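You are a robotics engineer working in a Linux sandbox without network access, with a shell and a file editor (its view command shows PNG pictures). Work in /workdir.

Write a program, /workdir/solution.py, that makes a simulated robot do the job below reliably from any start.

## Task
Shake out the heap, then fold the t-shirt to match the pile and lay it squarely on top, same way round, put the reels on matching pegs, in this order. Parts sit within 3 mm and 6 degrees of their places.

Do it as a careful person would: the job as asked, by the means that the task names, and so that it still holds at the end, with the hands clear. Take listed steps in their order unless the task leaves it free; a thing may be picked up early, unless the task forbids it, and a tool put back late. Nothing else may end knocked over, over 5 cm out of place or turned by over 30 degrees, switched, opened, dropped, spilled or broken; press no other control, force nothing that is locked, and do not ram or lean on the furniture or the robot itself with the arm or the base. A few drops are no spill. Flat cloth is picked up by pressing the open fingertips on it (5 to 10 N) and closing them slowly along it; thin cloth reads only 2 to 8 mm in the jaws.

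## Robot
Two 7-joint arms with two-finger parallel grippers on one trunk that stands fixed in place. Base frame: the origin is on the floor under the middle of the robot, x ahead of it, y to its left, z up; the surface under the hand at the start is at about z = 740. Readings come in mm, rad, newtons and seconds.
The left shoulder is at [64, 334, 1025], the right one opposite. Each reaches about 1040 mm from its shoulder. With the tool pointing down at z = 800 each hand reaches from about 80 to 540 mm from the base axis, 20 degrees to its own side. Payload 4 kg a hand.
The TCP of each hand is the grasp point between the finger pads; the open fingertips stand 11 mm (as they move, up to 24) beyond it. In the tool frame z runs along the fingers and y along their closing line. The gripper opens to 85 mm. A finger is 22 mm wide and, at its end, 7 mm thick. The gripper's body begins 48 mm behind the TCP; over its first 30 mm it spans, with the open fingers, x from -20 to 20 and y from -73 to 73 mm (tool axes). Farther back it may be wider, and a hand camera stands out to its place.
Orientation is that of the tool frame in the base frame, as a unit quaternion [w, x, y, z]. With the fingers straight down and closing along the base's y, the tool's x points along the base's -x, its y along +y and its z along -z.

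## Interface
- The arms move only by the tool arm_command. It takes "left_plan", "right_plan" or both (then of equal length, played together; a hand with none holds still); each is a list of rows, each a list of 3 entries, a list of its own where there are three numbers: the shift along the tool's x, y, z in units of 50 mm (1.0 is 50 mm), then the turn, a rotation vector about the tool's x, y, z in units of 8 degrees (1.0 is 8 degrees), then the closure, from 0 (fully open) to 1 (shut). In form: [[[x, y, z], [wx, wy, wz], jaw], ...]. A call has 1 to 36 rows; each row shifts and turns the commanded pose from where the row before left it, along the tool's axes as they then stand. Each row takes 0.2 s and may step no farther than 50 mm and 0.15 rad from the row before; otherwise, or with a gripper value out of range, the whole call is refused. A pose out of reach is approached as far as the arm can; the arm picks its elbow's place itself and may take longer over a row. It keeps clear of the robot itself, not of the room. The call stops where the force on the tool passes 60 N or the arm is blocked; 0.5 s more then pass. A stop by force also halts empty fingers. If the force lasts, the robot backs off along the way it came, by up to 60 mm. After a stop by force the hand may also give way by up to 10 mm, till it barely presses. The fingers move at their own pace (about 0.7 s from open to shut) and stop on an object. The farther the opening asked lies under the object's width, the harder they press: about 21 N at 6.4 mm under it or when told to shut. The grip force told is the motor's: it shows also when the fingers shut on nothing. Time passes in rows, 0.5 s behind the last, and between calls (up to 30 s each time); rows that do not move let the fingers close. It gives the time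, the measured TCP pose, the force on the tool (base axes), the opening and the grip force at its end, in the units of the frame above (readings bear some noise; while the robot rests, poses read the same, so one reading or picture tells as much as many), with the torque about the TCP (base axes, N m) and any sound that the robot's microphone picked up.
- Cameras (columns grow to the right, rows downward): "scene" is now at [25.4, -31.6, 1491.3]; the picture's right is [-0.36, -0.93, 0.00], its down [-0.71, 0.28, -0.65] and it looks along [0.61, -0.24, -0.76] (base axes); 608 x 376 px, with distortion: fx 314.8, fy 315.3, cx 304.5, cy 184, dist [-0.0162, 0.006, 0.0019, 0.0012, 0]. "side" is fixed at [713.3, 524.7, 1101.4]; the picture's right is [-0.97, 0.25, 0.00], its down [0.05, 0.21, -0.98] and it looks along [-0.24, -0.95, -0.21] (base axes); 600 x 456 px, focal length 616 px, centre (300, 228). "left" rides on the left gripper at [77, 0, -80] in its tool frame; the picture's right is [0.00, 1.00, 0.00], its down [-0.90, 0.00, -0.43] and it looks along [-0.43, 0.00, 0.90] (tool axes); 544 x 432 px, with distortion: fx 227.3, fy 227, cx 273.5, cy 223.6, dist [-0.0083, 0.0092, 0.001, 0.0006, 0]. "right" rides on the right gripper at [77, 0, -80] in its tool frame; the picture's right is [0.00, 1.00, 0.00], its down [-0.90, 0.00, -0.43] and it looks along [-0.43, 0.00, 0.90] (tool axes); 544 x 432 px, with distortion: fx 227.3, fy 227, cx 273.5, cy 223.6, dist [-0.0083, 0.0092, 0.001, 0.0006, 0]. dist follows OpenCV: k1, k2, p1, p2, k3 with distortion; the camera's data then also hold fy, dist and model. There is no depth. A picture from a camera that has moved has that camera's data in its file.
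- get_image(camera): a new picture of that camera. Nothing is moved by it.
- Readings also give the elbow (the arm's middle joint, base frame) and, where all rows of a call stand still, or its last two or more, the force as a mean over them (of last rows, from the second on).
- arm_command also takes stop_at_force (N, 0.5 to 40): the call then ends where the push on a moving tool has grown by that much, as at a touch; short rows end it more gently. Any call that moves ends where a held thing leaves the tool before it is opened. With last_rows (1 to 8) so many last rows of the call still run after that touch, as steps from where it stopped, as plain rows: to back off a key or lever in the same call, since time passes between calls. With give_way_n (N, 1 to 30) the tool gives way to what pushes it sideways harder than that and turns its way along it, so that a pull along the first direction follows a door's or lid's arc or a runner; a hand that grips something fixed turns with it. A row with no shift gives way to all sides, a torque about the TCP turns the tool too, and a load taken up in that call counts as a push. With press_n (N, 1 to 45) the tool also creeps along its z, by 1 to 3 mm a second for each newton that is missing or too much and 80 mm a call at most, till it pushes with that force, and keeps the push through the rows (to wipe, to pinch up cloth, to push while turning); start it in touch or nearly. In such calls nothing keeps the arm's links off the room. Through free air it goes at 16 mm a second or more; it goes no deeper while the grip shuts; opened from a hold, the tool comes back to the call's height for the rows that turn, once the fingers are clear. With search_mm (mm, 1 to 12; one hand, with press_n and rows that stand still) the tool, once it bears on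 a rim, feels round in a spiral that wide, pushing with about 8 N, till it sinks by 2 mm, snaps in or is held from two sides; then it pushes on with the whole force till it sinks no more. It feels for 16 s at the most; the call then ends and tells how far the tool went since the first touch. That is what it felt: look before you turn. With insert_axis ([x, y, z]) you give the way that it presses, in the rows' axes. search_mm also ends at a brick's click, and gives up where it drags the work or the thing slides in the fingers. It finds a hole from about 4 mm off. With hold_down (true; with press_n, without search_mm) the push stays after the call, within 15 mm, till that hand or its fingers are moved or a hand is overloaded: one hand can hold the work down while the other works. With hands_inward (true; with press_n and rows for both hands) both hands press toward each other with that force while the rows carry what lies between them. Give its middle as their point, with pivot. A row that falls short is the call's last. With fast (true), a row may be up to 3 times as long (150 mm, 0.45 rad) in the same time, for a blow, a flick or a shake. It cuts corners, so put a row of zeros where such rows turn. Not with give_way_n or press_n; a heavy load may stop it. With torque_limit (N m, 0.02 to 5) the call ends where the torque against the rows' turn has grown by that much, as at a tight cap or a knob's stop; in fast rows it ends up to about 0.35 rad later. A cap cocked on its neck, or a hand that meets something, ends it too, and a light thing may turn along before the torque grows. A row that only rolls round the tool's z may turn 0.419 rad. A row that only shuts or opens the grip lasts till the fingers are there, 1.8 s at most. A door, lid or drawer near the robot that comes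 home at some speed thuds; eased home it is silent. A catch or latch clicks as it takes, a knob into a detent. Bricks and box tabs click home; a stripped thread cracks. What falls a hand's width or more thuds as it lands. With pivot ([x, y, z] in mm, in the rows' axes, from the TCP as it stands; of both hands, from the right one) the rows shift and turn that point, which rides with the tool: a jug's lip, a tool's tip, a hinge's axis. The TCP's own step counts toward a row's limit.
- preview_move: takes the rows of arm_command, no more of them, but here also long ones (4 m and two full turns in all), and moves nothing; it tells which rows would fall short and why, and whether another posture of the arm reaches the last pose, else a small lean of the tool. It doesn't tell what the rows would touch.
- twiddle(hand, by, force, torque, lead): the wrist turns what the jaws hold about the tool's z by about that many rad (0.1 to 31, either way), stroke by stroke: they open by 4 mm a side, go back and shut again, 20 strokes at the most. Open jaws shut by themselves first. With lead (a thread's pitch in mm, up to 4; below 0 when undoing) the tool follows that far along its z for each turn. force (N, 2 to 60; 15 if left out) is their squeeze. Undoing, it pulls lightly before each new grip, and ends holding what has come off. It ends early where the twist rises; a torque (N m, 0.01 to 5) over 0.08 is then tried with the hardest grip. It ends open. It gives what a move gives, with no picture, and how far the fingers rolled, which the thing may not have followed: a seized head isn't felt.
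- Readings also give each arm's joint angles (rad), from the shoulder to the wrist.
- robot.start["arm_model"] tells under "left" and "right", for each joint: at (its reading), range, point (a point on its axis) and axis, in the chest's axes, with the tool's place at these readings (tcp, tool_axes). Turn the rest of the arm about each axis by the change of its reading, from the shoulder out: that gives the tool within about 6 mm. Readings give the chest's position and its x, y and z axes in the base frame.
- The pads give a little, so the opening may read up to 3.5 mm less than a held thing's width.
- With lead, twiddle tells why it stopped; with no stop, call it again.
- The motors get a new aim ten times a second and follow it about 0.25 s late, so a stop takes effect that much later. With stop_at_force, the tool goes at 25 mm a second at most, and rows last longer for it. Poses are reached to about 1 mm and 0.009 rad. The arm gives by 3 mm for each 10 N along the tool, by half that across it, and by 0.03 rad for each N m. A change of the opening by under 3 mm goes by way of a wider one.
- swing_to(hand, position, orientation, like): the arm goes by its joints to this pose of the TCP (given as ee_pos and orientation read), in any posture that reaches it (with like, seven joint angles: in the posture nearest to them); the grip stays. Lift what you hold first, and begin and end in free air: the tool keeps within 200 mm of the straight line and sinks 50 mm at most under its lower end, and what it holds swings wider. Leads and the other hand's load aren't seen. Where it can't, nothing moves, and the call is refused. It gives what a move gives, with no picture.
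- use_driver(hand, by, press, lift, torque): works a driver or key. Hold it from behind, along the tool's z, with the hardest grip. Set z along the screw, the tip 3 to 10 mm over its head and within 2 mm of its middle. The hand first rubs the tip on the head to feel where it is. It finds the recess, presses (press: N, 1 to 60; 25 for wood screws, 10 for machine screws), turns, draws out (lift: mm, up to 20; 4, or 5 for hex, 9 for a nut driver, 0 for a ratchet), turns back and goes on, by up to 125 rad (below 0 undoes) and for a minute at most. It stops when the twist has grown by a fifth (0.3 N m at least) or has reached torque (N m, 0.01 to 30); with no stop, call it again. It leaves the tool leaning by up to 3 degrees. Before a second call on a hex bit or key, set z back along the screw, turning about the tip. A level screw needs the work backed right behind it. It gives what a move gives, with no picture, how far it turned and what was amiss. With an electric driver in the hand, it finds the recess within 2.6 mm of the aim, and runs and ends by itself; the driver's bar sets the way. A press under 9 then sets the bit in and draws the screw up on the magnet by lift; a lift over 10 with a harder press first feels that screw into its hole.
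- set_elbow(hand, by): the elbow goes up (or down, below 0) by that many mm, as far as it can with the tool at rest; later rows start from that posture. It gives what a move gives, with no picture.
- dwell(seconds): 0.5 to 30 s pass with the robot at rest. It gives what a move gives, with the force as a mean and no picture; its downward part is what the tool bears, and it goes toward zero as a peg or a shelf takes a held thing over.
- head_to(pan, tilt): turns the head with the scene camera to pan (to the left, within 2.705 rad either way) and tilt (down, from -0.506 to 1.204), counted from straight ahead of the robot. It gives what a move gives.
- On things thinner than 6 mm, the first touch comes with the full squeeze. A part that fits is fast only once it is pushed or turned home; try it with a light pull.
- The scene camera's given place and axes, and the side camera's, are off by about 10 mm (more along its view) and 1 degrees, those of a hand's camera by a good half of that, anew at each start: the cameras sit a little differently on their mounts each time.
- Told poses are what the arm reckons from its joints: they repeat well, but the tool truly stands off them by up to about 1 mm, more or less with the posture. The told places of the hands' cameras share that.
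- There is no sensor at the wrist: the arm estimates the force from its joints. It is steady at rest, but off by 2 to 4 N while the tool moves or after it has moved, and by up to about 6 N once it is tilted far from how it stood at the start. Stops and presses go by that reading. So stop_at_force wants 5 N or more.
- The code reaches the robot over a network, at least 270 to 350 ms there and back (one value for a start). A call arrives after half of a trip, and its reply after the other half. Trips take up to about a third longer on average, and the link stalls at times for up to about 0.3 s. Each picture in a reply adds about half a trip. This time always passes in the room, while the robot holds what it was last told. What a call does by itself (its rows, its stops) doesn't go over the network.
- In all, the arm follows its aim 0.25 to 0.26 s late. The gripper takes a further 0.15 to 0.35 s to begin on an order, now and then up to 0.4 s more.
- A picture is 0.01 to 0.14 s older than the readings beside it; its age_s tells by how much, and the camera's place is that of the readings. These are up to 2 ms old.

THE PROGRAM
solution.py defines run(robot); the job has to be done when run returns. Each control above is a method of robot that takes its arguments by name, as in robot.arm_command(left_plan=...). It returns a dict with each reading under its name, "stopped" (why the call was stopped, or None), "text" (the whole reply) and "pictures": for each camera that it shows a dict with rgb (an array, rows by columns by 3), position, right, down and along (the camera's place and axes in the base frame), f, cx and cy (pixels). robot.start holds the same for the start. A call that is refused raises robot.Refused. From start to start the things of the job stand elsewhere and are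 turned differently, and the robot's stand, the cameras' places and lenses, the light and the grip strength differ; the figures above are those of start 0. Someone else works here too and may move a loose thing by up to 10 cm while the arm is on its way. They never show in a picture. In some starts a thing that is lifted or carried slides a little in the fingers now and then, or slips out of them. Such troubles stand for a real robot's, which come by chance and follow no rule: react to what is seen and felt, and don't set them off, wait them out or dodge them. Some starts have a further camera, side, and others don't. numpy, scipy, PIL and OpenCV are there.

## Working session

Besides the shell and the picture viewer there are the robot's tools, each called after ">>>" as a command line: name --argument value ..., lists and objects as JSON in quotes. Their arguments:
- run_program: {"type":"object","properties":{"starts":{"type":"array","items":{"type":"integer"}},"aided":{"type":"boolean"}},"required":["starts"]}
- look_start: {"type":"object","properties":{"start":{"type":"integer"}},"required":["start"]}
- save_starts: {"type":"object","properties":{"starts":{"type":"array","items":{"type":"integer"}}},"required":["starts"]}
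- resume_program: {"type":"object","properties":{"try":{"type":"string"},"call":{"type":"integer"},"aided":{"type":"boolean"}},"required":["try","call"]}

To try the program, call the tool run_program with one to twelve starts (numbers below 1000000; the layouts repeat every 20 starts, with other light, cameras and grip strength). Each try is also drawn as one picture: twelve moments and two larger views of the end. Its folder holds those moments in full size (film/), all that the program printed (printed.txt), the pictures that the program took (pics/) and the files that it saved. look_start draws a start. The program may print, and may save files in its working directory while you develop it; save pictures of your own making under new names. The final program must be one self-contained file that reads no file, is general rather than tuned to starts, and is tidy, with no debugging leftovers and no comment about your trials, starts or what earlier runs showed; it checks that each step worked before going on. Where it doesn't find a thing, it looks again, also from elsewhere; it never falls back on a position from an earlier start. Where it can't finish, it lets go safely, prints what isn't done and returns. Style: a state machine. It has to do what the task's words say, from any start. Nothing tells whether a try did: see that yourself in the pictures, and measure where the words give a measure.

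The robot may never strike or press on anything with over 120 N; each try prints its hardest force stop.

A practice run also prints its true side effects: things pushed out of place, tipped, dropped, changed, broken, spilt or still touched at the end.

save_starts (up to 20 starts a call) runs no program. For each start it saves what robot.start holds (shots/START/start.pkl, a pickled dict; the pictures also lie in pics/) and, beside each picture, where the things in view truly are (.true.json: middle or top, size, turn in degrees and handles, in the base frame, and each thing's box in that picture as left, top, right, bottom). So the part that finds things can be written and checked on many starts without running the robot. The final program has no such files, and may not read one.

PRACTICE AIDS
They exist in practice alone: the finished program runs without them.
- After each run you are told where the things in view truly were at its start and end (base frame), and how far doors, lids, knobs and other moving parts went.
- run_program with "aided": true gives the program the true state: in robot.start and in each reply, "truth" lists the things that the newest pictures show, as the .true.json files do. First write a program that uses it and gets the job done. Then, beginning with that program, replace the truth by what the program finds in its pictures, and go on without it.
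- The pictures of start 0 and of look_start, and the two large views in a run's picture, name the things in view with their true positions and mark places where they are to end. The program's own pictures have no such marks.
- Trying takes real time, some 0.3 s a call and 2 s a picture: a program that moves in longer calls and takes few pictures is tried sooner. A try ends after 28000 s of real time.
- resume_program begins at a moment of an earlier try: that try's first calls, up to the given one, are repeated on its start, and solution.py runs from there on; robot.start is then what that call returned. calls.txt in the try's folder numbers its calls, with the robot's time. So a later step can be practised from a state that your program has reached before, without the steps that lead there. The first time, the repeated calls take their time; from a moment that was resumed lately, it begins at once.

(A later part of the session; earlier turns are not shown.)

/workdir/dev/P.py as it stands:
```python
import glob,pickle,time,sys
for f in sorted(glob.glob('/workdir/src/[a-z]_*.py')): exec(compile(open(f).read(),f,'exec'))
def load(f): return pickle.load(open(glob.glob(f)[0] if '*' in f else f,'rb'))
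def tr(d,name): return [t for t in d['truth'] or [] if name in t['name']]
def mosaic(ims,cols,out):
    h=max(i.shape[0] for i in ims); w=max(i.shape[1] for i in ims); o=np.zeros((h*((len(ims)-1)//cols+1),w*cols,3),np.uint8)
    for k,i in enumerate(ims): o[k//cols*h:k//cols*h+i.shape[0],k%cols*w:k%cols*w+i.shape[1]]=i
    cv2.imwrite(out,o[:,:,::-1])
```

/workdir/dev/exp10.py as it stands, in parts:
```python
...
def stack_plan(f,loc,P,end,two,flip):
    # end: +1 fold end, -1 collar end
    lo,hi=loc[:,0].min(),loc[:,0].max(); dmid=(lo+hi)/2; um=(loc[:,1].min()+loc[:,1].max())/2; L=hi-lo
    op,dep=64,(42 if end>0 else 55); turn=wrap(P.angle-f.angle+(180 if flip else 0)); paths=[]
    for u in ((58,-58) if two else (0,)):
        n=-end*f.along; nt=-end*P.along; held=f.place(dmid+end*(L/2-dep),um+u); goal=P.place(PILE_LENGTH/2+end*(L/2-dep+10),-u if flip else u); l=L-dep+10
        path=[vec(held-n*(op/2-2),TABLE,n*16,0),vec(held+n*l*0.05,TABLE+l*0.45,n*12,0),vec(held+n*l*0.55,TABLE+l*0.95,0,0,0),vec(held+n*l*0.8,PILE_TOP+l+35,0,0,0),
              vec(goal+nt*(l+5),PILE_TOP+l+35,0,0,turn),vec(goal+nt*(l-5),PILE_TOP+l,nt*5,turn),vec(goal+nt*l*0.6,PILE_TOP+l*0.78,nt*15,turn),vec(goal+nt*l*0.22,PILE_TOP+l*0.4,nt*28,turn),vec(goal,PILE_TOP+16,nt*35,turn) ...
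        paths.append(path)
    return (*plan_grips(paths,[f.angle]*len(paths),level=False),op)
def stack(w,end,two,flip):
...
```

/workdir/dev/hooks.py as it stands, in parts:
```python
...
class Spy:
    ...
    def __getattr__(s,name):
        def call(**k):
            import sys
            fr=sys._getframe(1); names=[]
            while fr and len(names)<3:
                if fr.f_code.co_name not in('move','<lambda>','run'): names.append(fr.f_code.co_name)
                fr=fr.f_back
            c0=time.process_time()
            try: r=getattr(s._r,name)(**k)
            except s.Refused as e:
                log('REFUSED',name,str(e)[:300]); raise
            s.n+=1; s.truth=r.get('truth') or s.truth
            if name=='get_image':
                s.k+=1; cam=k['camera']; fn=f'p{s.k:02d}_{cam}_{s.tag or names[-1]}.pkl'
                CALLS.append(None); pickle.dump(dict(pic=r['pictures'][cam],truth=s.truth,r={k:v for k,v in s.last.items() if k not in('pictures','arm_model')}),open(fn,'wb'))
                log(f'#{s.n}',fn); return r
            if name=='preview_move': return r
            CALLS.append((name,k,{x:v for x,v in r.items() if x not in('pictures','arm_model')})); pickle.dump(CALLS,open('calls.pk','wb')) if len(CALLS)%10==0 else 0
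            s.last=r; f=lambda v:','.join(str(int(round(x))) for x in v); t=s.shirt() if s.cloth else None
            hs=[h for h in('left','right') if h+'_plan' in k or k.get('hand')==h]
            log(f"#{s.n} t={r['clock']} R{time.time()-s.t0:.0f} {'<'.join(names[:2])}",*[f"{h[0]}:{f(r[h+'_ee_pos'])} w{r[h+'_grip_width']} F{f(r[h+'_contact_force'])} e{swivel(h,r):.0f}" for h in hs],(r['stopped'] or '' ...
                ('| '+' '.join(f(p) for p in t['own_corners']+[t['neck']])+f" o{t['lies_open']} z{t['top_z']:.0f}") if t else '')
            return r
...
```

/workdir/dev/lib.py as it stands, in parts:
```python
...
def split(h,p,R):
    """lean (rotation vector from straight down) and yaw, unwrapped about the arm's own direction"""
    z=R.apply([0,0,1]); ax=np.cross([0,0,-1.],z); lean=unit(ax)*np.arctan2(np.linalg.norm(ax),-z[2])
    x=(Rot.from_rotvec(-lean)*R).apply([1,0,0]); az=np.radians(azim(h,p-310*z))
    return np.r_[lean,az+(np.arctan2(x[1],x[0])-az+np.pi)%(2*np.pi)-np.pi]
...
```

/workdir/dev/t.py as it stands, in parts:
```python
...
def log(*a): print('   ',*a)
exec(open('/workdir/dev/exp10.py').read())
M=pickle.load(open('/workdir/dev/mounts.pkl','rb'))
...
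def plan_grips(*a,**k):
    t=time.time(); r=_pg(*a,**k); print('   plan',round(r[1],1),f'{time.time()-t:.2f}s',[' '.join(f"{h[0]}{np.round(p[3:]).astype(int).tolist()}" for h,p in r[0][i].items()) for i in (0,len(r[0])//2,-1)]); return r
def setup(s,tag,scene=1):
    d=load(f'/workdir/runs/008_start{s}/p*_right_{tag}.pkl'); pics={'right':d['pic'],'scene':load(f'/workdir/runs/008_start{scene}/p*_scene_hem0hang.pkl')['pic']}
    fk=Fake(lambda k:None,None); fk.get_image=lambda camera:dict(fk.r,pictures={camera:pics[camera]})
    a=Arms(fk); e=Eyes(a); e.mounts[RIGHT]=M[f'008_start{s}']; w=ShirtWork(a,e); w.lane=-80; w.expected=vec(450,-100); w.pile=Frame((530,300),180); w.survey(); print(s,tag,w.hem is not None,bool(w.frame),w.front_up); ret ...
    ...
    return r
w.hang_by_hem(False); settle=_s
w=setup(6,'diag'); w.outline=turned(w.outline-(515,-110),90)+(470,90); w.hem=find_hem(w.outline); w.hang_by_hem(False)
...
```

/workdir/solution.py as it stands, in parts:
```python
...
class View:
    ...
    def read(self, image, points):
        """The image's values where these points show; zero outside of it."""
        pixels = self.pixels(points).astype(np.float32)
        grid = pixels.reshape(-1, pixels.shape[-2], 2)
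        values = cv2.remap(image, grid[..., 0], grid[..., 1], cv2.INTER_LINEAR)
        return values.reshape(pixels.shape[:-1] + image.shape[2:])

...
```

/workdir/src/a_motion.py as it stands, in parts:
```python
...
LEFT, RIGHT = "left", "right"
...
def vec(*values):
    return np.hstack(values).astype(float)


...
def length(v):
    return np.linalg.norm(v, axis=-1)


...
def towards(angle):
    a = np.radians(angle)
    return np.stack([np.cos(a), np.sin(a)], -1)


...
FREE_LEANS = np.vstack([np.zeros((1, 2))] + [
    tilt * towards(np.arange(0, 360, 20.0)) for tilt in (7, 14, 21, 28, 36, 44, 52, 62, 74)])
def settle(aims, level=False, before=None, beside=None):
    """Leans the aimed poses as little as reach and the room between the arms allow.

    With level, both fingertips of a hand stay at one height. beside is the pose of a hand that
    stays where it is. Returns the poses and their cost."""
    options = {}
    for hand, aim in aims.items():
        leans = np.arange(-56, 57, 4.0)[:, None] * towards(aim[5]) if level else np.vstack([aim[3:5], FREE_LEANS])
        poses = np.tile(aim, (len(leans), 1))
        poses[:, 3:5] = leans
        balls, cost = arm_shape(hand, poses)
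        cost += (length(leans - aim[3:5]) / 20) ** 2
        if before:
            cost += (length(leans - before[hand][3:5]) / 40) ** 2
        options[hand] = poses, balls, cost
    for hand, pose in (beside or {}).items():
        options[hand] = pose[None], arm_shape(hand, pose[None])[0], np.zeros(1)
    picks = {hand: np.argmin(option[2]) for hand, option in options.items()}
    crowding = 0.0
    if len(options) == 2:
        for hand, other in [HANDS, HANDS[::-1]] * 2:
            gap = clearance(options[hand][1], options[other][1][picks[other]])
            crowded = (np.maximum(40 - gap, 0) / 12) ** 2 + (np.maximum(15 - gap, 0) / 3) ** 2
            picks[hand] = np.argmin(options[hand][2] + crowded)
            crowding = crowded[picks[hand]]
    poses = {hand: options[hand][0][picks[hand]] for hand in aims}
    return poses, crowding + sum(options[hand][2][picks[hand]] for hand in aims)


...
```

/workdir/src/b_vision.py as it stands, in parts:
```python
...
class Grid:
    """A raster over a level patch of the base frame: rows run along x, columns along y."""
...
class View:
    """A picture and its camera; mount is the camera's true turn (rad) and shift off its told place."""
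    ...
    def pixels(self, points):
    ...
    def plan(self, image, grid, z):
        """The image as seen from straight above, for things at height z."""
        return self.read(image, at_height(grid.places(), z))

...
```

```bash
cd /workdir/dev; sed -i 's/^def setup/import P; P.plan_grips=plan_grips\ndef setup/; s/^w.hang_by_hem(False); settle=_s/P.settle=settle; P.plan_grips=lambda *a,**k:_pg(*a,**k); w.hang_by_hem(False); P.settle=_s; P.plan_grips=plan_grips/' t.py; python3 t.py | cut -c1-220
```

```text
0 heap False False False
   plan 9.7 0.01s ['l[2, -4, -68]', 'l[11, -9, 47]', 'l[0, 0, 47]']
[array([310.00000041,  49.99999966])] 17.0
1 heap False False False
   plan 999.6 0.02s ['l[-14, -24, -121]', 'l[11, -9, 47]', 'l[0, 0, 47]']
6 strip1 False False True
None
   plan 16.3 0.25s ['l[0, 0, -104] r[0, 0, 63]', 'l[7, 0, 5] r[18, -31, 172]', 'l[0, 0, 5] r[-2, -14, 172]']
   plan 0.5 0.25s ['l[0, 0, 63] r[0, 0, 76]', 'l[7, 0, -8] r[0, 0, 5]', 'l[0, 0, -8] r[-7, 2, 5]']
4 diag False False False
[[ 510. -214.]
 [ 276.  118.]]
   plan 0.7 0.26s ['l[-6, -6, 45] r[0, 0, 58]', 'l[7, 0, 10] r[0, 0, 23]', 'l[0, 0, 10] r[-7, 0, 23]']
6 diag True False False
   plan 15.2 0.27s ['l[0, 0, -47] r[0, 0, 43]', 'l[2, 14, -45] r[-21, 0, 45]', 'l[0, 0, -45] r[0, 0, 45]']
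3 diag True False True
       6.4 {'l': [552.0, -98.0, 1150.0, 11.0, -18.0, -113.0], 'r': [368.0, -282.0, 1150.0, -11.0, 9.0, 22.0]}
       10.8 {'l': [600.0, -290.0, 1125.0, 22.0, -38.0, -180.0], 'r': [340.0, -290.0, 1125.0, -14.0, 24.0, 0.0]}
       8.7 {'l': [600.0, -164.0, 978.0, -5.0, -28.0, -180.0], 'r': [340.0, -164.0, 978.0, -13.0, 5.0, 0.0]}
       1.8 {'l': [600.0, -42.0, 848.0, -1.0, 7.0, -180.0], 'r': [340.0, -42.0, 848.0, 5.0, 4.0, 0.0]}
       2.0 {'l': [600.0, 55.0, 762.0, 11.0, 18.0, -180.0], 'r': [340.0, 55.0, 762.0, 13.0, 5.0, 0.0]}
       2.4 {'l': [600.0, 80.0, 750.0, 11.0, 18.0, -180.0], 'r': [340.0, 80.0, 750.0, 13.0, 5.0, 0.0]}
6 diag True False False
   plan 15.5 0.27s ['l[0, 0, 43] r[0, 0, 133]', 'l[2, 14, -45] r[-21, 0, 45]', 'l[0, 0, -45] r[0, 0, 45]']
2 hem1 True True False
   plan 0.4 0.34s ['l[0, 0, 2] r[4, 0, 2]', 'l[4, 21, 2] r[1, 23, 2]', 'l[1, 35, 2] r[1, 35, 2]']
a side of the shirt did not fold in
   plan 0.8 0.34s ['l[0, 0, 2] r[0, 0, 2]', 'l[3, -23, 2] r[4, -21, 2]', 'l[4, -35, 2] r[4, -35, 2]']
a side of the shirt did not fold in
   plan 9.3 0.34s ['l[1, -24, 92] r[0, -4, -88]', 'l[-16, -13, 92] r[-20, 7, -88]', 'l[-11, -18, 92] r[-14, 0, -88]']
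    half 1 9.3
    packet 6.4 [391. 345.] -178
   plan 14.4 0.33s ['l[1, -20, 92] r[0, 0, -88]', 'l[21, -18, 92] r[23, 1, -88]', 'l[5, -28, 92] r[11, -9, -88]']
    half 2 14.4
    packet 5.9 [400. 347.] -5
   plan 5.2 0.04s ['r[16, 0, 90]', 'r[26, 10, 90]', 'r[14, 0, 90]']
    stack 1 0 0 5.2 [{'r': [16, 0, 90]}, {'r': [14, 0, 90]}]
```

```bash
cd /workdir; python3 - <<'E'
p='src/a_motion.py'; s=open(p).read()
s=s.replace('''        leans = np.arange(-56, 57, 4.0)[:, None] * towards(aim[5]) if level else np.vstack([aim[3:5], FREE_LEANS])
''','''        leans = np.vstack([aim[3:5], FREE_LEANS, np.arange(-56, 57, 4.0)[:, None] * towards(aim[5])])
''')
s=s.replace('''        cost += (length(leans - aim[3:5]) / 20) ** 2
''','''        cost += (length(leans - aim[3:5]) / 20) ** 2 + level * ((leans - aim[3:5]) @ towards(aim[5] + 90) / 4) ** 2
''')
s=s.replace("With level, both fingertips of a hand stay at one height. beside","With level, one fingertip is not readily raised over the other. beside")
open(p,'w').write(s)
p='dev/exp10.py'; s=open(p).read()
s=s.replace("plan_grips(paths,[f.angle]*len(paths),level=False)","plan_grips(paths,[f.angle]*len(paths),None if two else [LEFT])")
open(p,'w').write(s)
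E
cd dev; python3 t.py | grep -E "plan|Error|line" | cut -c1-160; cd ..; cat src/[a-z]_*.py dev/hooks.py dev/exp10.py > solution.py; python3 -c "import solution"
```

```text
   plan 9.7 0.02s ['l[2, -4, -68]', 'l[11, -9, 47]', 'l[0, 0, 47]']
   plan 20.6 0.02s ['l[7, -12, -121]', 'l[11, -9, 47]', 'l[0, 0, 47]']
   plan 16.3 0.36s ['l[0, 0, -104] r[0, 0, 63]', 'l[7, 0, 5] r[18, -31, 172]', 'l[0, 0, 5] r[-2, -14, 172]']
   plan 0.4 0.36s ['l[0, 0, 63] r[0, 0, 76]', 'l[7, 0, -8] r[0, 0, 5]', 'l[0, 0, -8] r[-7, 0, 5]']
   plan 0.6 0.36s ['l[-5, -4, 45] r[0, 0, 58]', 'l[7, 0, 10] r[0, 0, 23]', 'l[0, 0, 10] r[-7, 0, 23]']
   plan 15.1 0.35s ['l[0, 0, -47] r[0, 0, 43]', 'l[2, 14, -45] r[-21, 0, 45]', 'l[0, 0, -45] r[0, 0, 45]']
   plan 15.4 0.37s ['l[0, 0, 43] r[0, 0, 133]', 'l[2, 14, -45] r[-21, 0, 45]', 'l[0, 0, -45] r[0, 0, 45]']
   plan 0.4 0.48s ['l[0, 0, 2] r[4, 0, 2]', 'l[4, 21, 2] r[1, 23, 2]', 'l[1, 35, 2] r[1, 35, 2]']
   plan 0.8 0.48s ['l[0, 0, 2] r[0, 0, 2]', 'l[3, -23, 2] r[4, -21, 2]', 'l[4, -35, 2] r[4, -35, 2]']
   plan 9.3 0.50s ['l[1, -24, 92] r[0, -4, -88]', 'l[-16, -13, 92] r[-20, 7, -88]', 'l[-11, -18, 92] r[-14, 0, -88]']
   plan 14.3 0.49s ['l[1, -20, 92] r[0, 0, -88]', 'l[21, -18, 92] r[23, 1, -88]', 'l[5, -28, 92] r[11, -9, -88]']
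   plan 5.5 0.03s ['l[16, 0, -90]', 'l[0, 0, -90]', 'l[1, 7, -90]']
```

>>> run_program --starts '[12,13,14,15,16,17,18,19,20,21,22,23]' --aided true

```text
start 12: the program ran to its end; ended at 300 s after 110 calls; force stops 0; side effects: none; picture: runs/010_start12/film.png
truly, at the start (base frame, mm): mended teal t-shirt middle [557.0, -112.0, 773.0], its own corners (two of the hem, then the upper outer ends) [[459.0, -138.0, 742.0], [550.0, -150.0, 742.0], [630.0, -179.0, 743.0], [516.0, -44.0, 744.0]], the middle of its top edge [659.0, -78.0, 749.0], 22% lying open; blue darning wool reel middle [500.0, -414.0, 758.0], turned -110.0 degrees; green darning wool reel middle [633.0, -567.0, 758.0], turned -72.0 degrees; orange darning wool reel middle [562.0, -413.0, 758.0], turned -104.0 degrees; purple darning wool reel middle [574.0, -509.0, 758.0], turned -103.0 degrees; red darning wool reel middle [638.0, -427.0, 758.0], turned -87.0 degrees; yellow darning wool reel middle [748.0, -552.0, 758.0], turned -72.0 degrees
truly, at the end (base frame, mm): mended teal t-shirt middle [496.0, -72.0, 747.0], its own corners (two of the hem, then the upper outer ends) [[679.0, -29.0, 755.0], [701.0, -170.0, 748.0], [393.0, -219.0, 744.0], [414.0, -16.0, 777.0]], the middle of its top edge [323.0, -55.0, 743.0], 68% lying open; blue darning wool reel middle [500.0, -414.0, 758.0], turned -110.0 degrees; green darning wool reel middle [633.0, -567.0, 758.0], turned -72.0 degrees; orange darning wool reel middle [562.0, -413.0, 758.0], turned -104.0 degrees; purple darning wool reel middle [574.0, -509.0, 758.0], turned -103.0 degrees; red darning wool reel middle [638.0, -427.0, 758.0], turned -87.0 degrees; yellow darning wool reel middle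 [748.0, -552.0, 758.0], turned -72.0 degrees

start 13: the program ran to its end; ended at 308 s after 110 calls; force stops 0; side effects: none; picture: runs/010_start13/film.png
truly, at the start (base frame, mm): mended teal t-shirt middle [563.0, -127.0, 773.0], its own corners (two of the hem, then the upper outer ends) [[661.0, -102.0, 742.0], [570.0, -90.0, 742.0], [490.0, -60.0, 743.0], [604.0, -196.0, 744.0]], the middle of its top edge [461.0, -161.0, 749.0], 22% lying open; blue darning wool reel middle [507.0, -399.0, 758.0], turned -110.0 degrees; green darning wool reel middle [452.0, -429.0, 758.0], turned -91.0 degrees; orange darning wool reel middle [574.0, -419.0, 758.0], turned -81.0 degrees; purple darning wool reel middle [553.0, -483.0, 758.0], turned -105.0 degrees; red darning wool reel middle [648.0, -397.0, 758.0], turned -97.0 degrees; yellow darning wool reel middle [685.0, -536.0, 758.0], turned -96.0 degrees
truly, at the end (base frame, mm): mended teal t-shirt middle [498.0, -52.0, 747.0], its own corners (two of the hem, then the upper outer ends) [[677.0, -28.0, 751.0], [691.0, -174.0, 748.0], [422.0, -192.0, 741.0], [410.0, 130.0, 743.0]], the middle of its top edge [323.0, -39.0, 742.0], 79% lying open; blue darning wool reel middle [507.0, -399.0, 758.0], turned -110.0 degrees; green darning wool reel middle [452.0, -429.0, 758.0], turned -91.0 degrees; orange darning wool reel middle [574.0, -419.0, 758.0], turned -81.0 degrees; purple darning wool reel middle [553.0, -483.0, 758.0], turned -105.0 degrees; red darning wool reel middle [648.0, -397.0, 758.0], turned -97.0 degrees; yellow darning wool reel middle [685.0, -536.0, 758.0], turned -96.0 degrees

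start 14: the program ran to its end; ended at 302 s after 110 calls; force stops 0; side effects: none; picture: runs/010_start14/film.png
truly, at the start (base frame, mm): mended teal t-shirt middle [557.0, -112.0, 773.0], its own corners (two of the hem, then the upper outer ends) [[459.0, -138.0, 742.0], [550.0, -150.0, 742.0], [630.0, -179.0, 743.0], [516.0, -44.0, 744.0]], the middle of its top edge [659.0, -78.0, 749.0], 22% lying open; blue darning wool reel middle [430.0, -405.0, 758.0], turned -115.0 degrees; green darning wool reel middle [631.0, -565.0, 758.0], turned -70.0 degrees; orange darning wool reel middle [563.0, -418.0, 758.0], turned -99.0 degrees; purple darning wool reel middle [697.0, -553.0, 758.0], turned -124.0 degrees; red darning wool reel middle [634.0, -428.0, 758.0], turned -97.0 degrees; yellow darning wool reel middle [608.0, -481.0, 758.0], turned -88.0 degrees
truly, at the end (base frame, mm): mended teal t-shirt middle [492.0, -70.0, 747.0], its own corners (two of the hem, then the upper outer ends) [[680.0, -33.0, 751.0], [693.0, -173.0, 748.0], [422.0, -185.0, 741.0], [360.0, -22.0, 759.0]], the middle of its top edge [319.0, -50.0, 743.0], 69% lying open; blue darning wool reel middle [430.0, -405.0, 758.0], turned -115.0 degrees; green darning wool reel middle [631.0, -565.0, 758.0], turned -70.0 degrees; orange darning wool reel middle [563.0, -418.0, 758.0], turned -99.0 degrees; purple darning wool reel middle [697.0, -553.0, 758.0], turned -124.0 degrees; red darning wool reel middle [634.0, -428.0, 758.0], turned -97.0 degrees; yellow darning wool reel middle [608.0, -481.0, 758.0], turned -88.0 degrees

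start 15: the program ran to its end; ended at 296 s after 110 calls; force stops 0; side effects: none; picture: runs/010_start15/film.png
truly, at the start (base frame, mm): mended teal t-shirt middle [557.0, -112.0, 773.0], its own corners (two of the hem, then the upper outer ends) [[459.0, -138.0, 742.0], [550.0, -150.0, 742.0], [630.0, -179.0, 743.0], [516.0, -44.0, 744.0]], the middle of its top edge [659.0, -78.0, 749.0], 22% lying open; blue darning wool reel middle [459.0, -426.0, 758.0], turned -103.0 degrees; green darning wool reel middle [589.0, -576.0, 758.0], turned -58.0 degrees; orange darning wool reel middle [534.0, -413.0, 758.0], turned -93.0 degrees; purple darning wool reel middle [539.0, -500.0, 758.0], turned -72.0 degrees; red darning wool reel middle [636.0, -419.0, 758.0], turned -71.0 degrees; yellow darning wool reel middle [645.0, -509.0, 758.0], turned -88.0 degrees
truly, at the end (base frame, mm): mended teal t-shirt middle [492.0, -75.0, 747.0], its own corners (two of the hem, then the upper outer ends) [[678.0, -46.0, 750.0], [689.0, -186.0, 747.0], [416.0, -192.0, 741.0], [378.0, -4.0, 754.0]], the middle of its top edge [321.0, -51.0, 742.0], 70% lying open; blue darning wool reel middle [459.0, -426.0, 758.0], turned -103.0 degrees; green darning wool reel middle [589.0, -576.0, 758.0], turned -58.0 degrees; orange darning wool reel middle [534.0, -413.0, 758.0], turned -93.0 degrees; purple darning wool reel middle [539.0, -500.0, 758.0], turned -72.0 degrees; red darning wool reel middle [636.0, -419.0, 758.0], turned -71.0 degrees; yellow darning wool reel middle [645.0, -509.0, 758.0], turned -88.0 degrees

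start 16: the program ran to its end; ended at 396 s after 139 calls; force stops 0; side effects: none; picture: runs/010_start16/film.png
truly, at the start (base frame, mm): mended teal t-shirt middle [557.0, -112.0, 773.0], its own corners (two of the hem, then the upper outer ends) [[459.0, -138.0, 742.0], [550.0, -150.0, 742.0], [630.0, -179.0, 743.0], [516.0, -44.0, 744.0]], the middle of its top edge [659.0, -78.0, 749.0], 22% lying open; blue darning wool reel middle [485.0, -427.0, 758.0], turned -82.0 degrees; green darning wool reel middle [615.0, -539.0, 758.0], turned -91.0 degrees; orange darning wool reel middle [550.0, -430.0, 758.0], turned -100.0 degrees; purple darning wool reel middle [524.0, -512.0, 758.0], turned -95.0 degrees; red darning wool reel middle [606.0, -418.0, 758.0], turned -96.0 degrees; yellow darning wool reel middle [644.0, -489.0, 758.0], turned -91.0 degrees
truly, at the end (base frame, mm): mended teal t-shirt middle [511.0, -53.0, 744.0], its own corners (two of the hem, then the upper outer ends) [[676.0, 94.0, 760.0], [665.0, -173.0, 753.0], [441.0, -187.0, 741.0], [428.0, 98.0, 741.0]], the middle of its top edge [333.0, -55.0, 742.0], 89% lying open; blue darning wool reel middle [485.0, -427.0, 758.0], turned -82.0 degrees; green darning wool reel middle [615.0, -539.0, 758.0], turned -91.0 degrees; orange darning wool reel middle [550.0, -430.0, 758.0], turned -100.0 degrees; purple darning wool reel middle [524.0, -512.0, 758.0], turned -95.0 degrees; red darning wool reel middle [606.0, -418.0, 758.0], turned -96.0 degrees; yellow darning wool reel middle [644.0, -489.0, 758.0], turned -91.0 degrees; black pressure disc middle [485.0, 565.0, 747.0], turned -90.0 degrees; green punch barrel middle [515.0, 670.0, 810.0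], turned -90.0 degrees; orange grip ring middle [568.0, 562.0, 750.0], turned -90.0 degrees; dark green screw cap middle [620.0, 630.0, 762.0], turned -90.0 degrees; folded teal t-shirt middle [660.0, 331.0, 770.0], turned -56.0 degrees; folded teal t-shirt middle [660.0, 335.0, 750.0], turned -59.0 degrees

start 17: the program ran to its end; ended at 306 s after 110 calls; force stops 0; side effects: none; picture: runs/010_start17/film.png
truly, at the start (base frame, mm): mended teal t-shirt middle [557.0, -112.0, 773.0], its own corners (two of the hem, then the upper outer ends) [[459.0, -138.0, 742.0], [550.0, -150.0, 742.0], [630.0, -179.0, 743.0], [516.0, -44.0, 744.0]], the middle of its top edge [659.0, -78.0, 749.0], 22% lying open; blue darning wool reel middle [492.0, -426.0, 758.0], turned -103.0 degrees; green darning wool reel middle [571.0, -541.0, 758.0], turned -120.0 degrees; orange darning wool reel middle [576.0, -399.0, 758.0], turned -94.0 degrees; purple darning wool reel middle [576.0, -469.0, 758.0], turned -105.0 degrees; red darning wool reel middle [637.0, -397.0, 758.0], turned -87.0 degrees; yellow darning wool reel middle [638.0, -466.0, 758.0], turned -116.0 degrees
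truly, at the end (base frame, mm): mended teal t-shirt middle [494.0, -93.0, 747.0], its own corners (two of the hem, then the upper outer ends) [[681.0, -59.0, 752.0], [692.0, -199.0, 749.0], [409.0, -204.0, 741.0], [374.0, -22.0, 756.0]], the middle of its top edge [323.0, -68.0, 744.0], 69% lying open; blue darning wool reel middle [492.0, -426.0, 758.0], turned -103.0 degrees; green darning wool reel middle [571.0, -541.0, 758.0], turned -120.0 degrees; orange darning wool reel middle [576.0, -399.0, 758.0], turned -94.0 degrees; purple darning wool reel middle [576.0, -469.0, 758.0], turned -105.0 degrees; red darning wool reel middle [637.0, -397.0, 758.0], turned -87.0 degrees; yellow darning wool reel middle [638.0, -466.0, 758.0], turned -116.0 degrees

start 18: the program ran to its end; ended at 297 s after 110 calls; force stops 0; side effects: none; picture: runs/010_start18/film.png
truly, at the start (base frame, mm): mended teal t-shirt middle [563.0, -127.0, 773.0], its own corners (two of the hem, then the upper outer ends) [[661.0, -102.0, 742.0], [570.0, -90.0, 742.0], [490.0, -60.0, 743.0], [604.0, -196.0, 744.0]], the middle of its top edge [461.0, -161.0, 749.0], 22% lying open; blue darning wool reel middle [450.0, -397.0, 758.0], turned -111.0 degrees; green darning wool reel middle [502.0, -465.0, 758.0], turned -92.0 degrees; orange darning wool reel middle [513.0, -409.0, 758.0], turned -114.0 degrees; purple darning wool reel middle [556.0, -521.0, 758.0], turned -89.0 degrees; red darning wool reel middle [650.0, -402.0, 758.0], turned -94.0 degrees; yellow darning wool reel middle [619.0, -486.0, 758.0], turned -59.0 degrees; folded teal t-shirt middle [552.0, 294.0, 770.0], turned -60.0 degrees
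truly, at the end (base frame, mm): mended teal t-shirt middle [487.0, -77.0, 747.0], its own corners (two of the hem, then the upper outer ends) [[674.0, -48.0, 757.0], [688.0, -187.0, 750.0], [422.0, -203.0, 741.0], [356.0, -20.0, 769.0]], the middle of its top edge [314.0, -52.0, 742.0], 70% lying open; blue darning wool reel middle [450.0, -397.0, 758.0], turned -111.0 degrees; green darning wool reel middle [502.0, -465.0, 758.0], turned -92.0 degrees; orange darning wool reel middle [513.0, -409.0, 758.0], turned -114.0 degrees; purple darning wool reel middle [556.0, -521.0, 758.0], turned -89.0 degrees; red darning wool reel middle [650.0, -402.0, 758.0], turned -94.0 degrees; yellow darning wool reel middle [619.0, -486.0, 758.0], turned -59.0 degrees

start 19: the program ran to its end; ended at 293 s after 110 calls; force stops 0; side effects: none; picture: runs/010_start19/film.png
truly, at the start (base frame, mm): mended teal t-shirt middle [557.0, -112.0, 773.0], its own corners (two of the hem, then the upper outer ends) [[459.0, -138.0, 742.0], [550.0, -150.0, 742.0], [630.0, -179.0, 743.0], [516.0, -44.0, 744.0]], the middle of its top edge [659.0, -78.0, 749.0], 22% lying open; blue darning wool reel middle [462.0, -403.0, 758.0], turned -101.0 degrees; green darning wool reel middle [466.0, -488.0, 758.0], turned -106.0 degrees; orange darning wool reel middle [541.0, -404.0, 758.0], turned -113.0 degrees; purple darning wool reel middle [569.0, -502.0, 758.0], turned -91.0 degrees; red darning wool reel middle [605.0, -403.0, 758.0], turned -106.0 degrees; yellow darning wool reel middle [637.0, -484.0, 758.0], turned -101.0 degrees
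truly, at the end (base frame, mm): mended teal t-shirt middle [495.0, -59.0, 747.0], its own corners (two of the hem, then the upper outer ends) [[678.0, -27.0, 755.0], [693.0, -160.0, 752.0], [423.0, -173.0, 741.0], [369.0, 1.0, 752.0]], the middle of its top edge [322.0, -35.0, 742.0], 67% lying open; blue darning wool reel middle [462.0, -403.0, 758.0], turned -101.0 degrees; green darning wool reel middle [466.0, -488.0, 758.0], turned -106.0 degrees; orange darning wool reel middle [541.0, -404.0, 758.0], turned -113.0 degrees; purple darning wool reel middle [569.0, -502.0, 758.0], turned -91.0 degrees; red darning wool reel middle [605.0, -403.0, 758.0], turned -106.0 degrees; yellow darning wool reel middle [637.0, -484.0, 758.0], turned -101.0 degrees

start 20: the program ran to its end; ended at 299 s after 110 calls; force stops 0; side effects: none; picture: runs/010_start20/film.png
truly, at the start (base frame, mm): mended teal t-shirt middle [557.0, -112.0, 773.0], its own corners (two of the hem, then the upper outer ends) [[459.0, -138.0, 742.0], [550.0, -150.0, 742.0], [630.0, -179.0, 743.0], [516.0, -44.0, 744.0]], the middle of its top edge [659.0, -78.0, 749.0], 22% lying open; blue darning wool reel middle [502.0, -425.0, 758.0], turned -102.0 degrees; green darning wool reel middle [568.0, -550.0, 758.0], turned -92.0 degrees; orange darning wool reel middle [568.0, -418.0, 758.0], turned -93.0 degrees; purple darning wool reel middle [633.0, -549.0, 758.0], turned -72.0 degrees; red darning wool reel middle [646.0, -410.0, 758.0], turned -92.0 degrees; yellow darning wool reel middle [625.0, -487.0, 758.0], turned -106.0 degrees; folded teal t-shirt middle [426.0, 275.0, 770.0], turned -67.0 degrees
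truly, at the end (base frame, mm): mended teal t-shirt middle [493.0, -103.0, 746.0], its own corners (two of the hem, then the upper outer ends) [[685.0, -73.0, 749.0], [689.0, -220.0, 749.0], [412.0, -214.0, 741.0], [400.0, -92.0, 766.0]], the middle of its top edge [321.0, -70.0, 743.0], 69% lying open; blue darning wool reel middle [502.0, -425.0, 758.0], turned -102.0 degrees; green darning wool reel middle [568.0, -550.0, 758.0], turned -92.0 degrees; orange darning wool reel middle [568.0, -418.0, 758.0], turned -93.0 degrees; purple darning wool reel middle [633.0, -549.0, 758.0], turned -72.0 degrees; red darning wool reel middle [646.0, -410.0, 758.0], turned -92.0 degrees; yellow darning wool reel middle [625.0, -487.0, 758.0], turned -106.0 degrees

start 21: the program ran to its end; ended at 341 s after 123 calls; force stops 0; side effects: none; picture: runs/010_start21/film.png
truly, at the start (base frame, mm): mended teal t-shirt middle [563.0, -128.0, 773.0], its own corners (two of the hem, then the upper outer ends) [[661.0, -102.0, 742.0], [570.0, -90.0, 742.0], [490.0, -61.0, 743.0], [604.0, -196.0, 744.0]], the middle of its top edge [461.0, -162.0, 749.0], 22% lying open; blue darning wool reel middle [424.0, -401.0, 758.0], turned -63.0 degrees; green darning wool reel middle [495.0, -528.0, 758.0], turned -101.0 degrees; orange darning wool reel middle [495.0, -420.0, 758.0], turned -69.0 degrees; purple darning wool reel middle [686.0, -569.0, 758.0], turned -106.0 degrees; red darning wool reel middle [559.0, -434.0, 758.0], turned -112.0 degrees; yellow darning wool reel middle [638.0, -421.0, 758.0], turned -108.0 degrees; folded teal t-shirt middle [437.0, 274.0, 770.0], turned -86.0 degrees; folded teal t-shirt middle [443.0, 280.0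, 750.0], turned -89.0 degrees
truly, at the end (base frame, mm): mended teal t-shirt middle [495.0, -106.0, 746.0], its own corners (two of the hem, then the upper outer ends) [[680.0, -78.0, 749.0], [693.0, -211.0, 750.0], [421.0, -224.0, 741.0], [413.0, -85.0, 762.0]], the middle of its top edge [322.0, -79.0, 743.0], 68% lying open; blue darning wool reel middle [424.0, -401.0, 758.0], turned -63.0 degrees; green darning wool reel middle [495.0, -528.0, 758.0], turned -101.0 degrees; orange darning wool reel middle [495.0, -420.0, 758.0], turned -69.0 degrees; purple darning wool reel middle [686.0, -569.0, 758.0], turned -106.0 degrees; red darning wool reel middle [559.0, -434.0, 758.0], turned -112.0 degrees; yellow darning wool reel middle [638.0, -421.0, 758.0], turned -108.0 degrees

start 22: the program ran to its end; ended at 302 s after 112 calls; force stops 0; side effects: none; picture: runs/010_start22/film.png
truly, at the start (base frame, mm): mended teal t-shirt middle [563.0, -127.0, 773.0], its own corners (two of the hem, then the upper outer ends) [[661.0, -102.0, 742.0], [570.0, -90.0, 742.0], [490.0, -60.0, 743.0], [604.0, -196.0, 744.0]], the middle of its top edge [461.0, -161.0, 749.0], 22% lying open; blue darning wool reel middle [505.0, -396.0, 758.0], turned -80.0 degrees; green darning wool reel middle [512.0, -489.0, 758.0], turned -51.0 degrees; orange darning wool reel middle [569.0, -403.0, 758.0], turned -104.0 degrees; purple darning wool reel middle [656.0, -566.0, 758.0], turned -67.0 degrees; red darning wool reel middle [633.0, -426.0, 758.0], turned -87.0 degrees; yellow darning wool reel middle [724.0, -553.0, 758.0], turned -88.0 degrees
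truly, at the end (base frame, mm): mended teal t-shirt middle [499.0, -84.0, 747.0], its own corners (two of the hem, then the upper outer ends) [[688.0, -46.0, 753.0], [696.0, -195.0, 749.0], [415.0, -214.0, 741.0], [388.0, -7.0, 753.0]], the middle of its top edge [327.0, -60.0, 743.0], 72% lying open; blue darning wool reel middle [505.0, -396.0, 758.0], turned -80.0 degrees; green darning wool reel middle [512.0, -489.0, 758.0], turned -51.0 degrees; orange darning wool reel middle [569.0, -403.0, 758.0], turned -104.0 degrees; purple darning wool reel middle [656.0, -566.0, 758.0], turned -67.0 degrees; red darning wool reel middle [633.0, -426.0, 758.0], turned -87.0 degrees; yellow darning wool reel middle [724.0, -553.0, 758.0], turned -88.0 degrees

start 23: the program ran to its end; ended at 295 s after 110 calls; force stops 0; side effects: none; picture: runs/010_start23/film.png
truly, at the start (base frame, mm): mended teal t-shirt middle [557.0, -112.0, 773.0], its own corners (two of the hem, then the upper outer ends) [[459.0, -138.0, 742.0], [550.0, -150.0, 742.0], [630.0, -179.0, 743.0], [516.0, -44.0, 744.0]], the middle of its top edge [659.0, -78.0, 749.0], 22% lying open; blue darning wool reel middle [470.0, -415.0, 758.0], turned -122.0 degrees; green darning wool reel middle [522.0, -476.0, 758.0], turned -91.0 degrees; orange darning wool reel middle [540.0, -415.0, 758.0], turned -123.0 degrees; purple darning wool reel middle [663.0, -536.0, 758.0], turned -98.0 degrees; red darning wool reel middle [620.0, -413.0, 758.0], turned -96.0 degrees; yellow darning wool reel middle [736.0, -554.0, 758.0], turned -70.0 degrees; folded teal t-shirt middle [496.0, 261.0, 770.0], turned -97.0 degrees
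truly, at the end (base frame, mm): mended teal t-shirt middle [495.0, -112.0, 747.0], its own corners (two of the hem, then the upper outer ends) [[683.0, -79.0, 751.0], [696.0, -215.0, 749.0], [417.0, -241.0, 741.0], [365.0, -49.0, 759.0]], the middle of its top edge [324.0, -88.0, 744.0], 70% lying open; blue darning wool reel middle [470.0, -415.0, 758.0], turned -122.0 degrees; green darning wool reel middle [522.0, -476.0, 758.0], turned -91.0 degrees; orange darning wool reel middle [540.0, -415.0, 758.0], turned -123.0 degrees; purple darning wool reel middle [663.0, -536.0, 758.0], turned -98.0 degrees; red darning wool reel middle [620.0, -413.0, 758.0], turned -96.0 degrees; yellow darning wool reel middle [736.0, -554.0, 758.0], turned -70.0 degrees
```

```bash
cd /workdir; for s in 12 13 14 15 16 17 18 19 20 21 22 23; do echo -n "$s: "; grep -E "^==|SETBACK|REFUSED" runs/010_start$s/log.txt | cut -c1-60 | sed 's/\[\[.*//; s/SETBACK/!/' | tr '\n' ' '; grep -o "R[0-9]* " runs/010_start$s/log.txt | tail -1; done; sed -n '/==STEP/,$p' runs/010_start14/log.txt | cut -c1-330
```

```text
12: ==ONE ==TIPS  ==TIPS  ==TIPS  ==HEM  ==STEP ==STEP REFUSED swing_to it found no way there; nothing moved ! a hand cannot get to the shirt R1202 
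13: ==ONE ==TIPS  ==TIPS  ==TIPS  ==HEM  ==STEP ! a side of the shirt did not fold in ==STEP REFUSED swing_to it found no way there; nothing moved ! a hand cannot get to the shirt R1230 
14: ==ONE ==TIPS  ==TIPS  ==TIPS  ==HEM  ==STEP ==STEP REFUSED swing_to it found no way there; nothing moved ! a hand cannot get to the shirt R1265 
15: ==ONE ==TIPS  ==TIPS  ==TIPS  ==HEM  ==STEP ==STEP REFUSED swing_to it found no way there; nothing moved ! a hand cannot get to the shirt R1265 
16: ==ONE ==TIPS  ==TIPS  ==HEM  ==HEM  ==HEM  ==HEM  ==HEM  R1518 
17: ==ONE ==TIPS  ==TIPS  ==TIPS  ==HEM  ==STEP ==STEP REFUSED swing_to it found no way there; nothing moved ! a hand cannot get to the shirt R1231 
18: ==ONE ==TIPS  ==TIPS  ==TIPS  ==HEM  ==STEP ==STEP REFUSED swing_to it found no way there; nothing moved ! a hand cannot get to the shirt R1228 
19: ==ONE ==TIPS  ==TIPS  ==TIPS  ==HEM  ==STEP ==STEP REFUSED swing_to it found no way there; nothing moved ! a hand cannot get to the shirt R1197 
20: ==ONE ==TIPS  ==TIPS  ==TIPS  ==HEM  ==STEP ==STEP REFUSED swing_to it found no way there; nothing moved ! a hand cannot get to the shirt R1233 
21: ==ONE ==TIPS  ==TIPS  ==ONE ==TIPS  ==HEM  ==STEP ==STEP REFUSED swing_to it found no way there; nothing moved ! a hand cannot get to the shirt R1339 
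22: ==ONE ==TIPS  ==TIPS  ==TIPS  ==HEM  ==STEP ==STEP REFUSED swing_to it found no way there; nothing moved ! a hand cannot get to the shirt R1278 
23: ==ONE ==TIPS  ==TIPS  ==TIPS  ==HEM  ==STEP ==STEP REFUSED swing_to it found no way there; nothing moved ! a hand cannot get to the shirt R1220 
==STEP
#92 t=258.6 R1151 travel<pinch r:669,88,884 w85.2 F0,-1,1 e-3  | 683,82,742 695,-183,748 422,-185,741 381,103,741 319,-60,743 o0.92 z771
#93 t=261.9 R1155 travel<pinch l:382,132,885 w40.0 F-1,0,1 e2  | 683,82,742 695,-183,748 422,-185,741 381,103,741 319,-60,743 o0.92 z771
#94 t=264.0 R1162 pinch<fold_side l:382,132,786 w36.0 F0,0,2 e2 r:669,88,786 w36.4 F-1,-1,0 e-3  | 683,82,742 695,-183,748 422,-185,741 381,103,741 319,-60,743 o0.92 z771
#95 t=266.1 R1176 pinch<fold_side l:383,131,767 w36.0 F0,0,4 e2 stopped in row 3 (left hand): F by as much as was asked; the c | 683,82,742 695,-183,748 422,-185,741 383,103,740 319,-60,743 o0.92 z771
#96 t=268.3 R1191 pinch<fold_side r:670,88,767 w36.4 F-1,-3,2 e-3 stopped in row 3 (right hand): F by as much as was asked; the  | 683,82,741 695,-183,748 422,-185,741 383,103,740 319,-60,743 o0.92 z771
#97 t=270.0 R1203 pinch<fold_side l:383,131,769 w2.0 F0,-1,3 e2 r:669,88,767 w2.4 F1,-1,3 e-3  | 682,89,741 693,-172,747 422,-185,741 384,114,741 319,-49,742 o0.92 z770
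#98 t=272.9 R1226 carry<fold_side l:374,-59,777 w2.0 F0,-2,2 e-8 r:668,-44,777 w2.4 F1,-2,-1 e-26  | 678,-27,755 693,-173,748 422,-185,741 359,-23,756 319,-50,743 o0.69 z770
#99 t=274.4 R1234 set_opening<release l:374,-59,778 w26.0 F0,-1,1 e-8 r:668,-44,778 w26.4 F1,-1,0 e-26  | 678,-28,757 693,-173,748 422,-185,741 360,-18,761 319,-50,743 o0.69 z773
#100 t=277.0 R1242 release<fold_side l:374,-79,976 w26.0 F0,-1,1 e-8 r:668,-64,976 w26.4 F1,-2,1 e-22  | 680,-33,751 693,-173,748 422,-185,741 360,-22,759 319,-50,743 o0.69 z771
#101 t=282.7 R1247 travel<rest l:440,470,984 w26.0 F-1,1,1 e1  | 680,-33,751 693,-173,748 422,-185,741 360,-22,759 319,-50,743 o0.69 z771
#102 t=285.4 R1249 travel<look r:502,-51,1094 w26.4 F0,0,0 e-2  | 680,-33,751 693,-173,748 422,-185,741 360,-22,759 319,-50,743 o0.69 z771
#103 t=288.2 R1251 set_opening<look r:502,-51,1094 w85.2 F0,0,-1 e-2  | 680,-33,751 693,-173,748 422,-185,741 360,-22,759 319,-50,743 o0.69 z771
#104 p15_right_look_at_shirt.pkl
==STEP
#105 t=291.6 R1255 travel<pinch r:684,-180,884 w85.2 F-1,-1,0 e-2  | 680,-33,751 693,-173,748 422,-185,741 360,-22,759 319,-50,743 o0.69 z771
REFUSED swing_to it found no way there; nothing moved
#106 t=294.7 R1259 travel<pinch l:441,-167,892 w26.0 F-1,-1,0 e10  left hand out of reach, approached as far as the arm can: row 9 (row 9: the arm would meet the other arm; short by 61.0 mm and 0.035 rad) | 680,-33,751 693,-173,748 422,-185,741 360,-22,759 319,-50,743 o0.69 z771
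SETBACK a hand cannot get to the shirt
#107 p16_scene__run_code.pkl
#108 t=296.9 R1261 set_opening<release l:442,-166,892 w60.0 F0,0,0 e10 r:683,-180,884 w60.4 F-1,-1,1 e-2  | 680,-33,751 693,-173,748 422,-185,741 360,-22,759 319,-50,743 o0.69 z771
#109 t=301.7 R1265 release<<module> l:436,-167,1066 w60.0 F1,-1,0 e8 r:684,-181,1065 w60.4 F-1,-1,1 e-56 stopped in row 5 (left hand): the arm was blocked (arm near the other arm); the commanded  left hand out of reach, approached as far as the arm can: row 5 (row 5: the arm would meet the other arm; short by 33.0 mm and 0.0 rad
```

```bash
cd /workdir; cat > dev/m.py <<'E'
from P import *
# m.py out cols res x0:x1:y0:y1 files  (ortho views of right-hand pictures, mount taken from the run)
import os
out,cols,res=sys.argv[1],int(sys.argv[2]),float(sys.argv[3]); x0,x1,y0,y1=map(float,sys.argv[4].split(':')[:4]); ims=[]
for f in sys.argv[5:]:
    d=load(f); mf=os.path.dirname(f)+'/mount.pkl'; g=Grid((x0,y0),(x1,y1),res)
    if '_right_' in f:
        v=View(d['pic'],load(mf) if os.path.exists(mf) else np.zeros(6)); im=np.ascontiguousarray(v.plan(v.rgb,g,746)[::-1,::-1]); px=lambda p:(int((y1-p[1])/res),int((x1-p[0])/res))
    else:
        v=View(d['pic']); t=tr(d,'mended'); c=np.array(t[0]['centre']) if t else vec(500,0,800); u=v.pixels(c); h,w=g.shape; s=w/(v.focal[0]*480/length(c-v.place))
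        im=cv2.warpAffine(v.rgb,np.array([[s,0,w/2-s*u[0]],[0,s,h/2-s*u[1]]]),(w,h),flags=cv2.INTER_CUBIC); px=lambda p:tuple(((v.pixels(np.array(p))-u)*s+(w/2,h/2)).astype(int).tolist())
    im=np.clip(im.astype(float)*150/np.percentile(im,75).clip(60),0,255).astype(np.uint8)
    for t in tr(d,'mended'):
        for p,n in zip(t['own_corners'],'HhSs'): cv2.circle(im,px(p),2,(255,0,0),-1)
    cv2.putText(im,f.split('start')[1].split('_')[0],(3,12),0,0.45,(255,255,0)); ims.append(im)
mosaic(ims,cols,out)
E
ls runs/010_start14/*.pkl | xargs -n1 basename | tr '\n' ' '; cd dev; python3 m.py ../v/a.png 9 3 200:800:-400:220 $(for s in 12 13 16 18 21 22; do ls ../runs/010_start$s/p*look_at_shirt.pkl ../runs/010_start$s/p*survey.pkl ../runs/010_start$s/p*fold_side.pkl 2>/dev/null| sort; done)
```

```text
mount.pkl p01_right_calibrate.pkl p02_right_calibrate.pkl p03_right_calibrate.pkl p04_right_calibrate.pkl p05_right_calibrate.pkl p06_scene_<module>.pkl p07_right_view_of_pile.pkl p08_right_look_at_shirt.pkl p09_right_look_at_shirt.pkl p10_right_look_at_shirt.pkl p11_right_look_at_shirt.pkl p12_right_look_at_shirt.pkl p13_scene_<module>.pkl p14_right_look_at_shirt.pkl p15_right_look_at_shirt.pkl p16_scene__run_code.pkl 
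```

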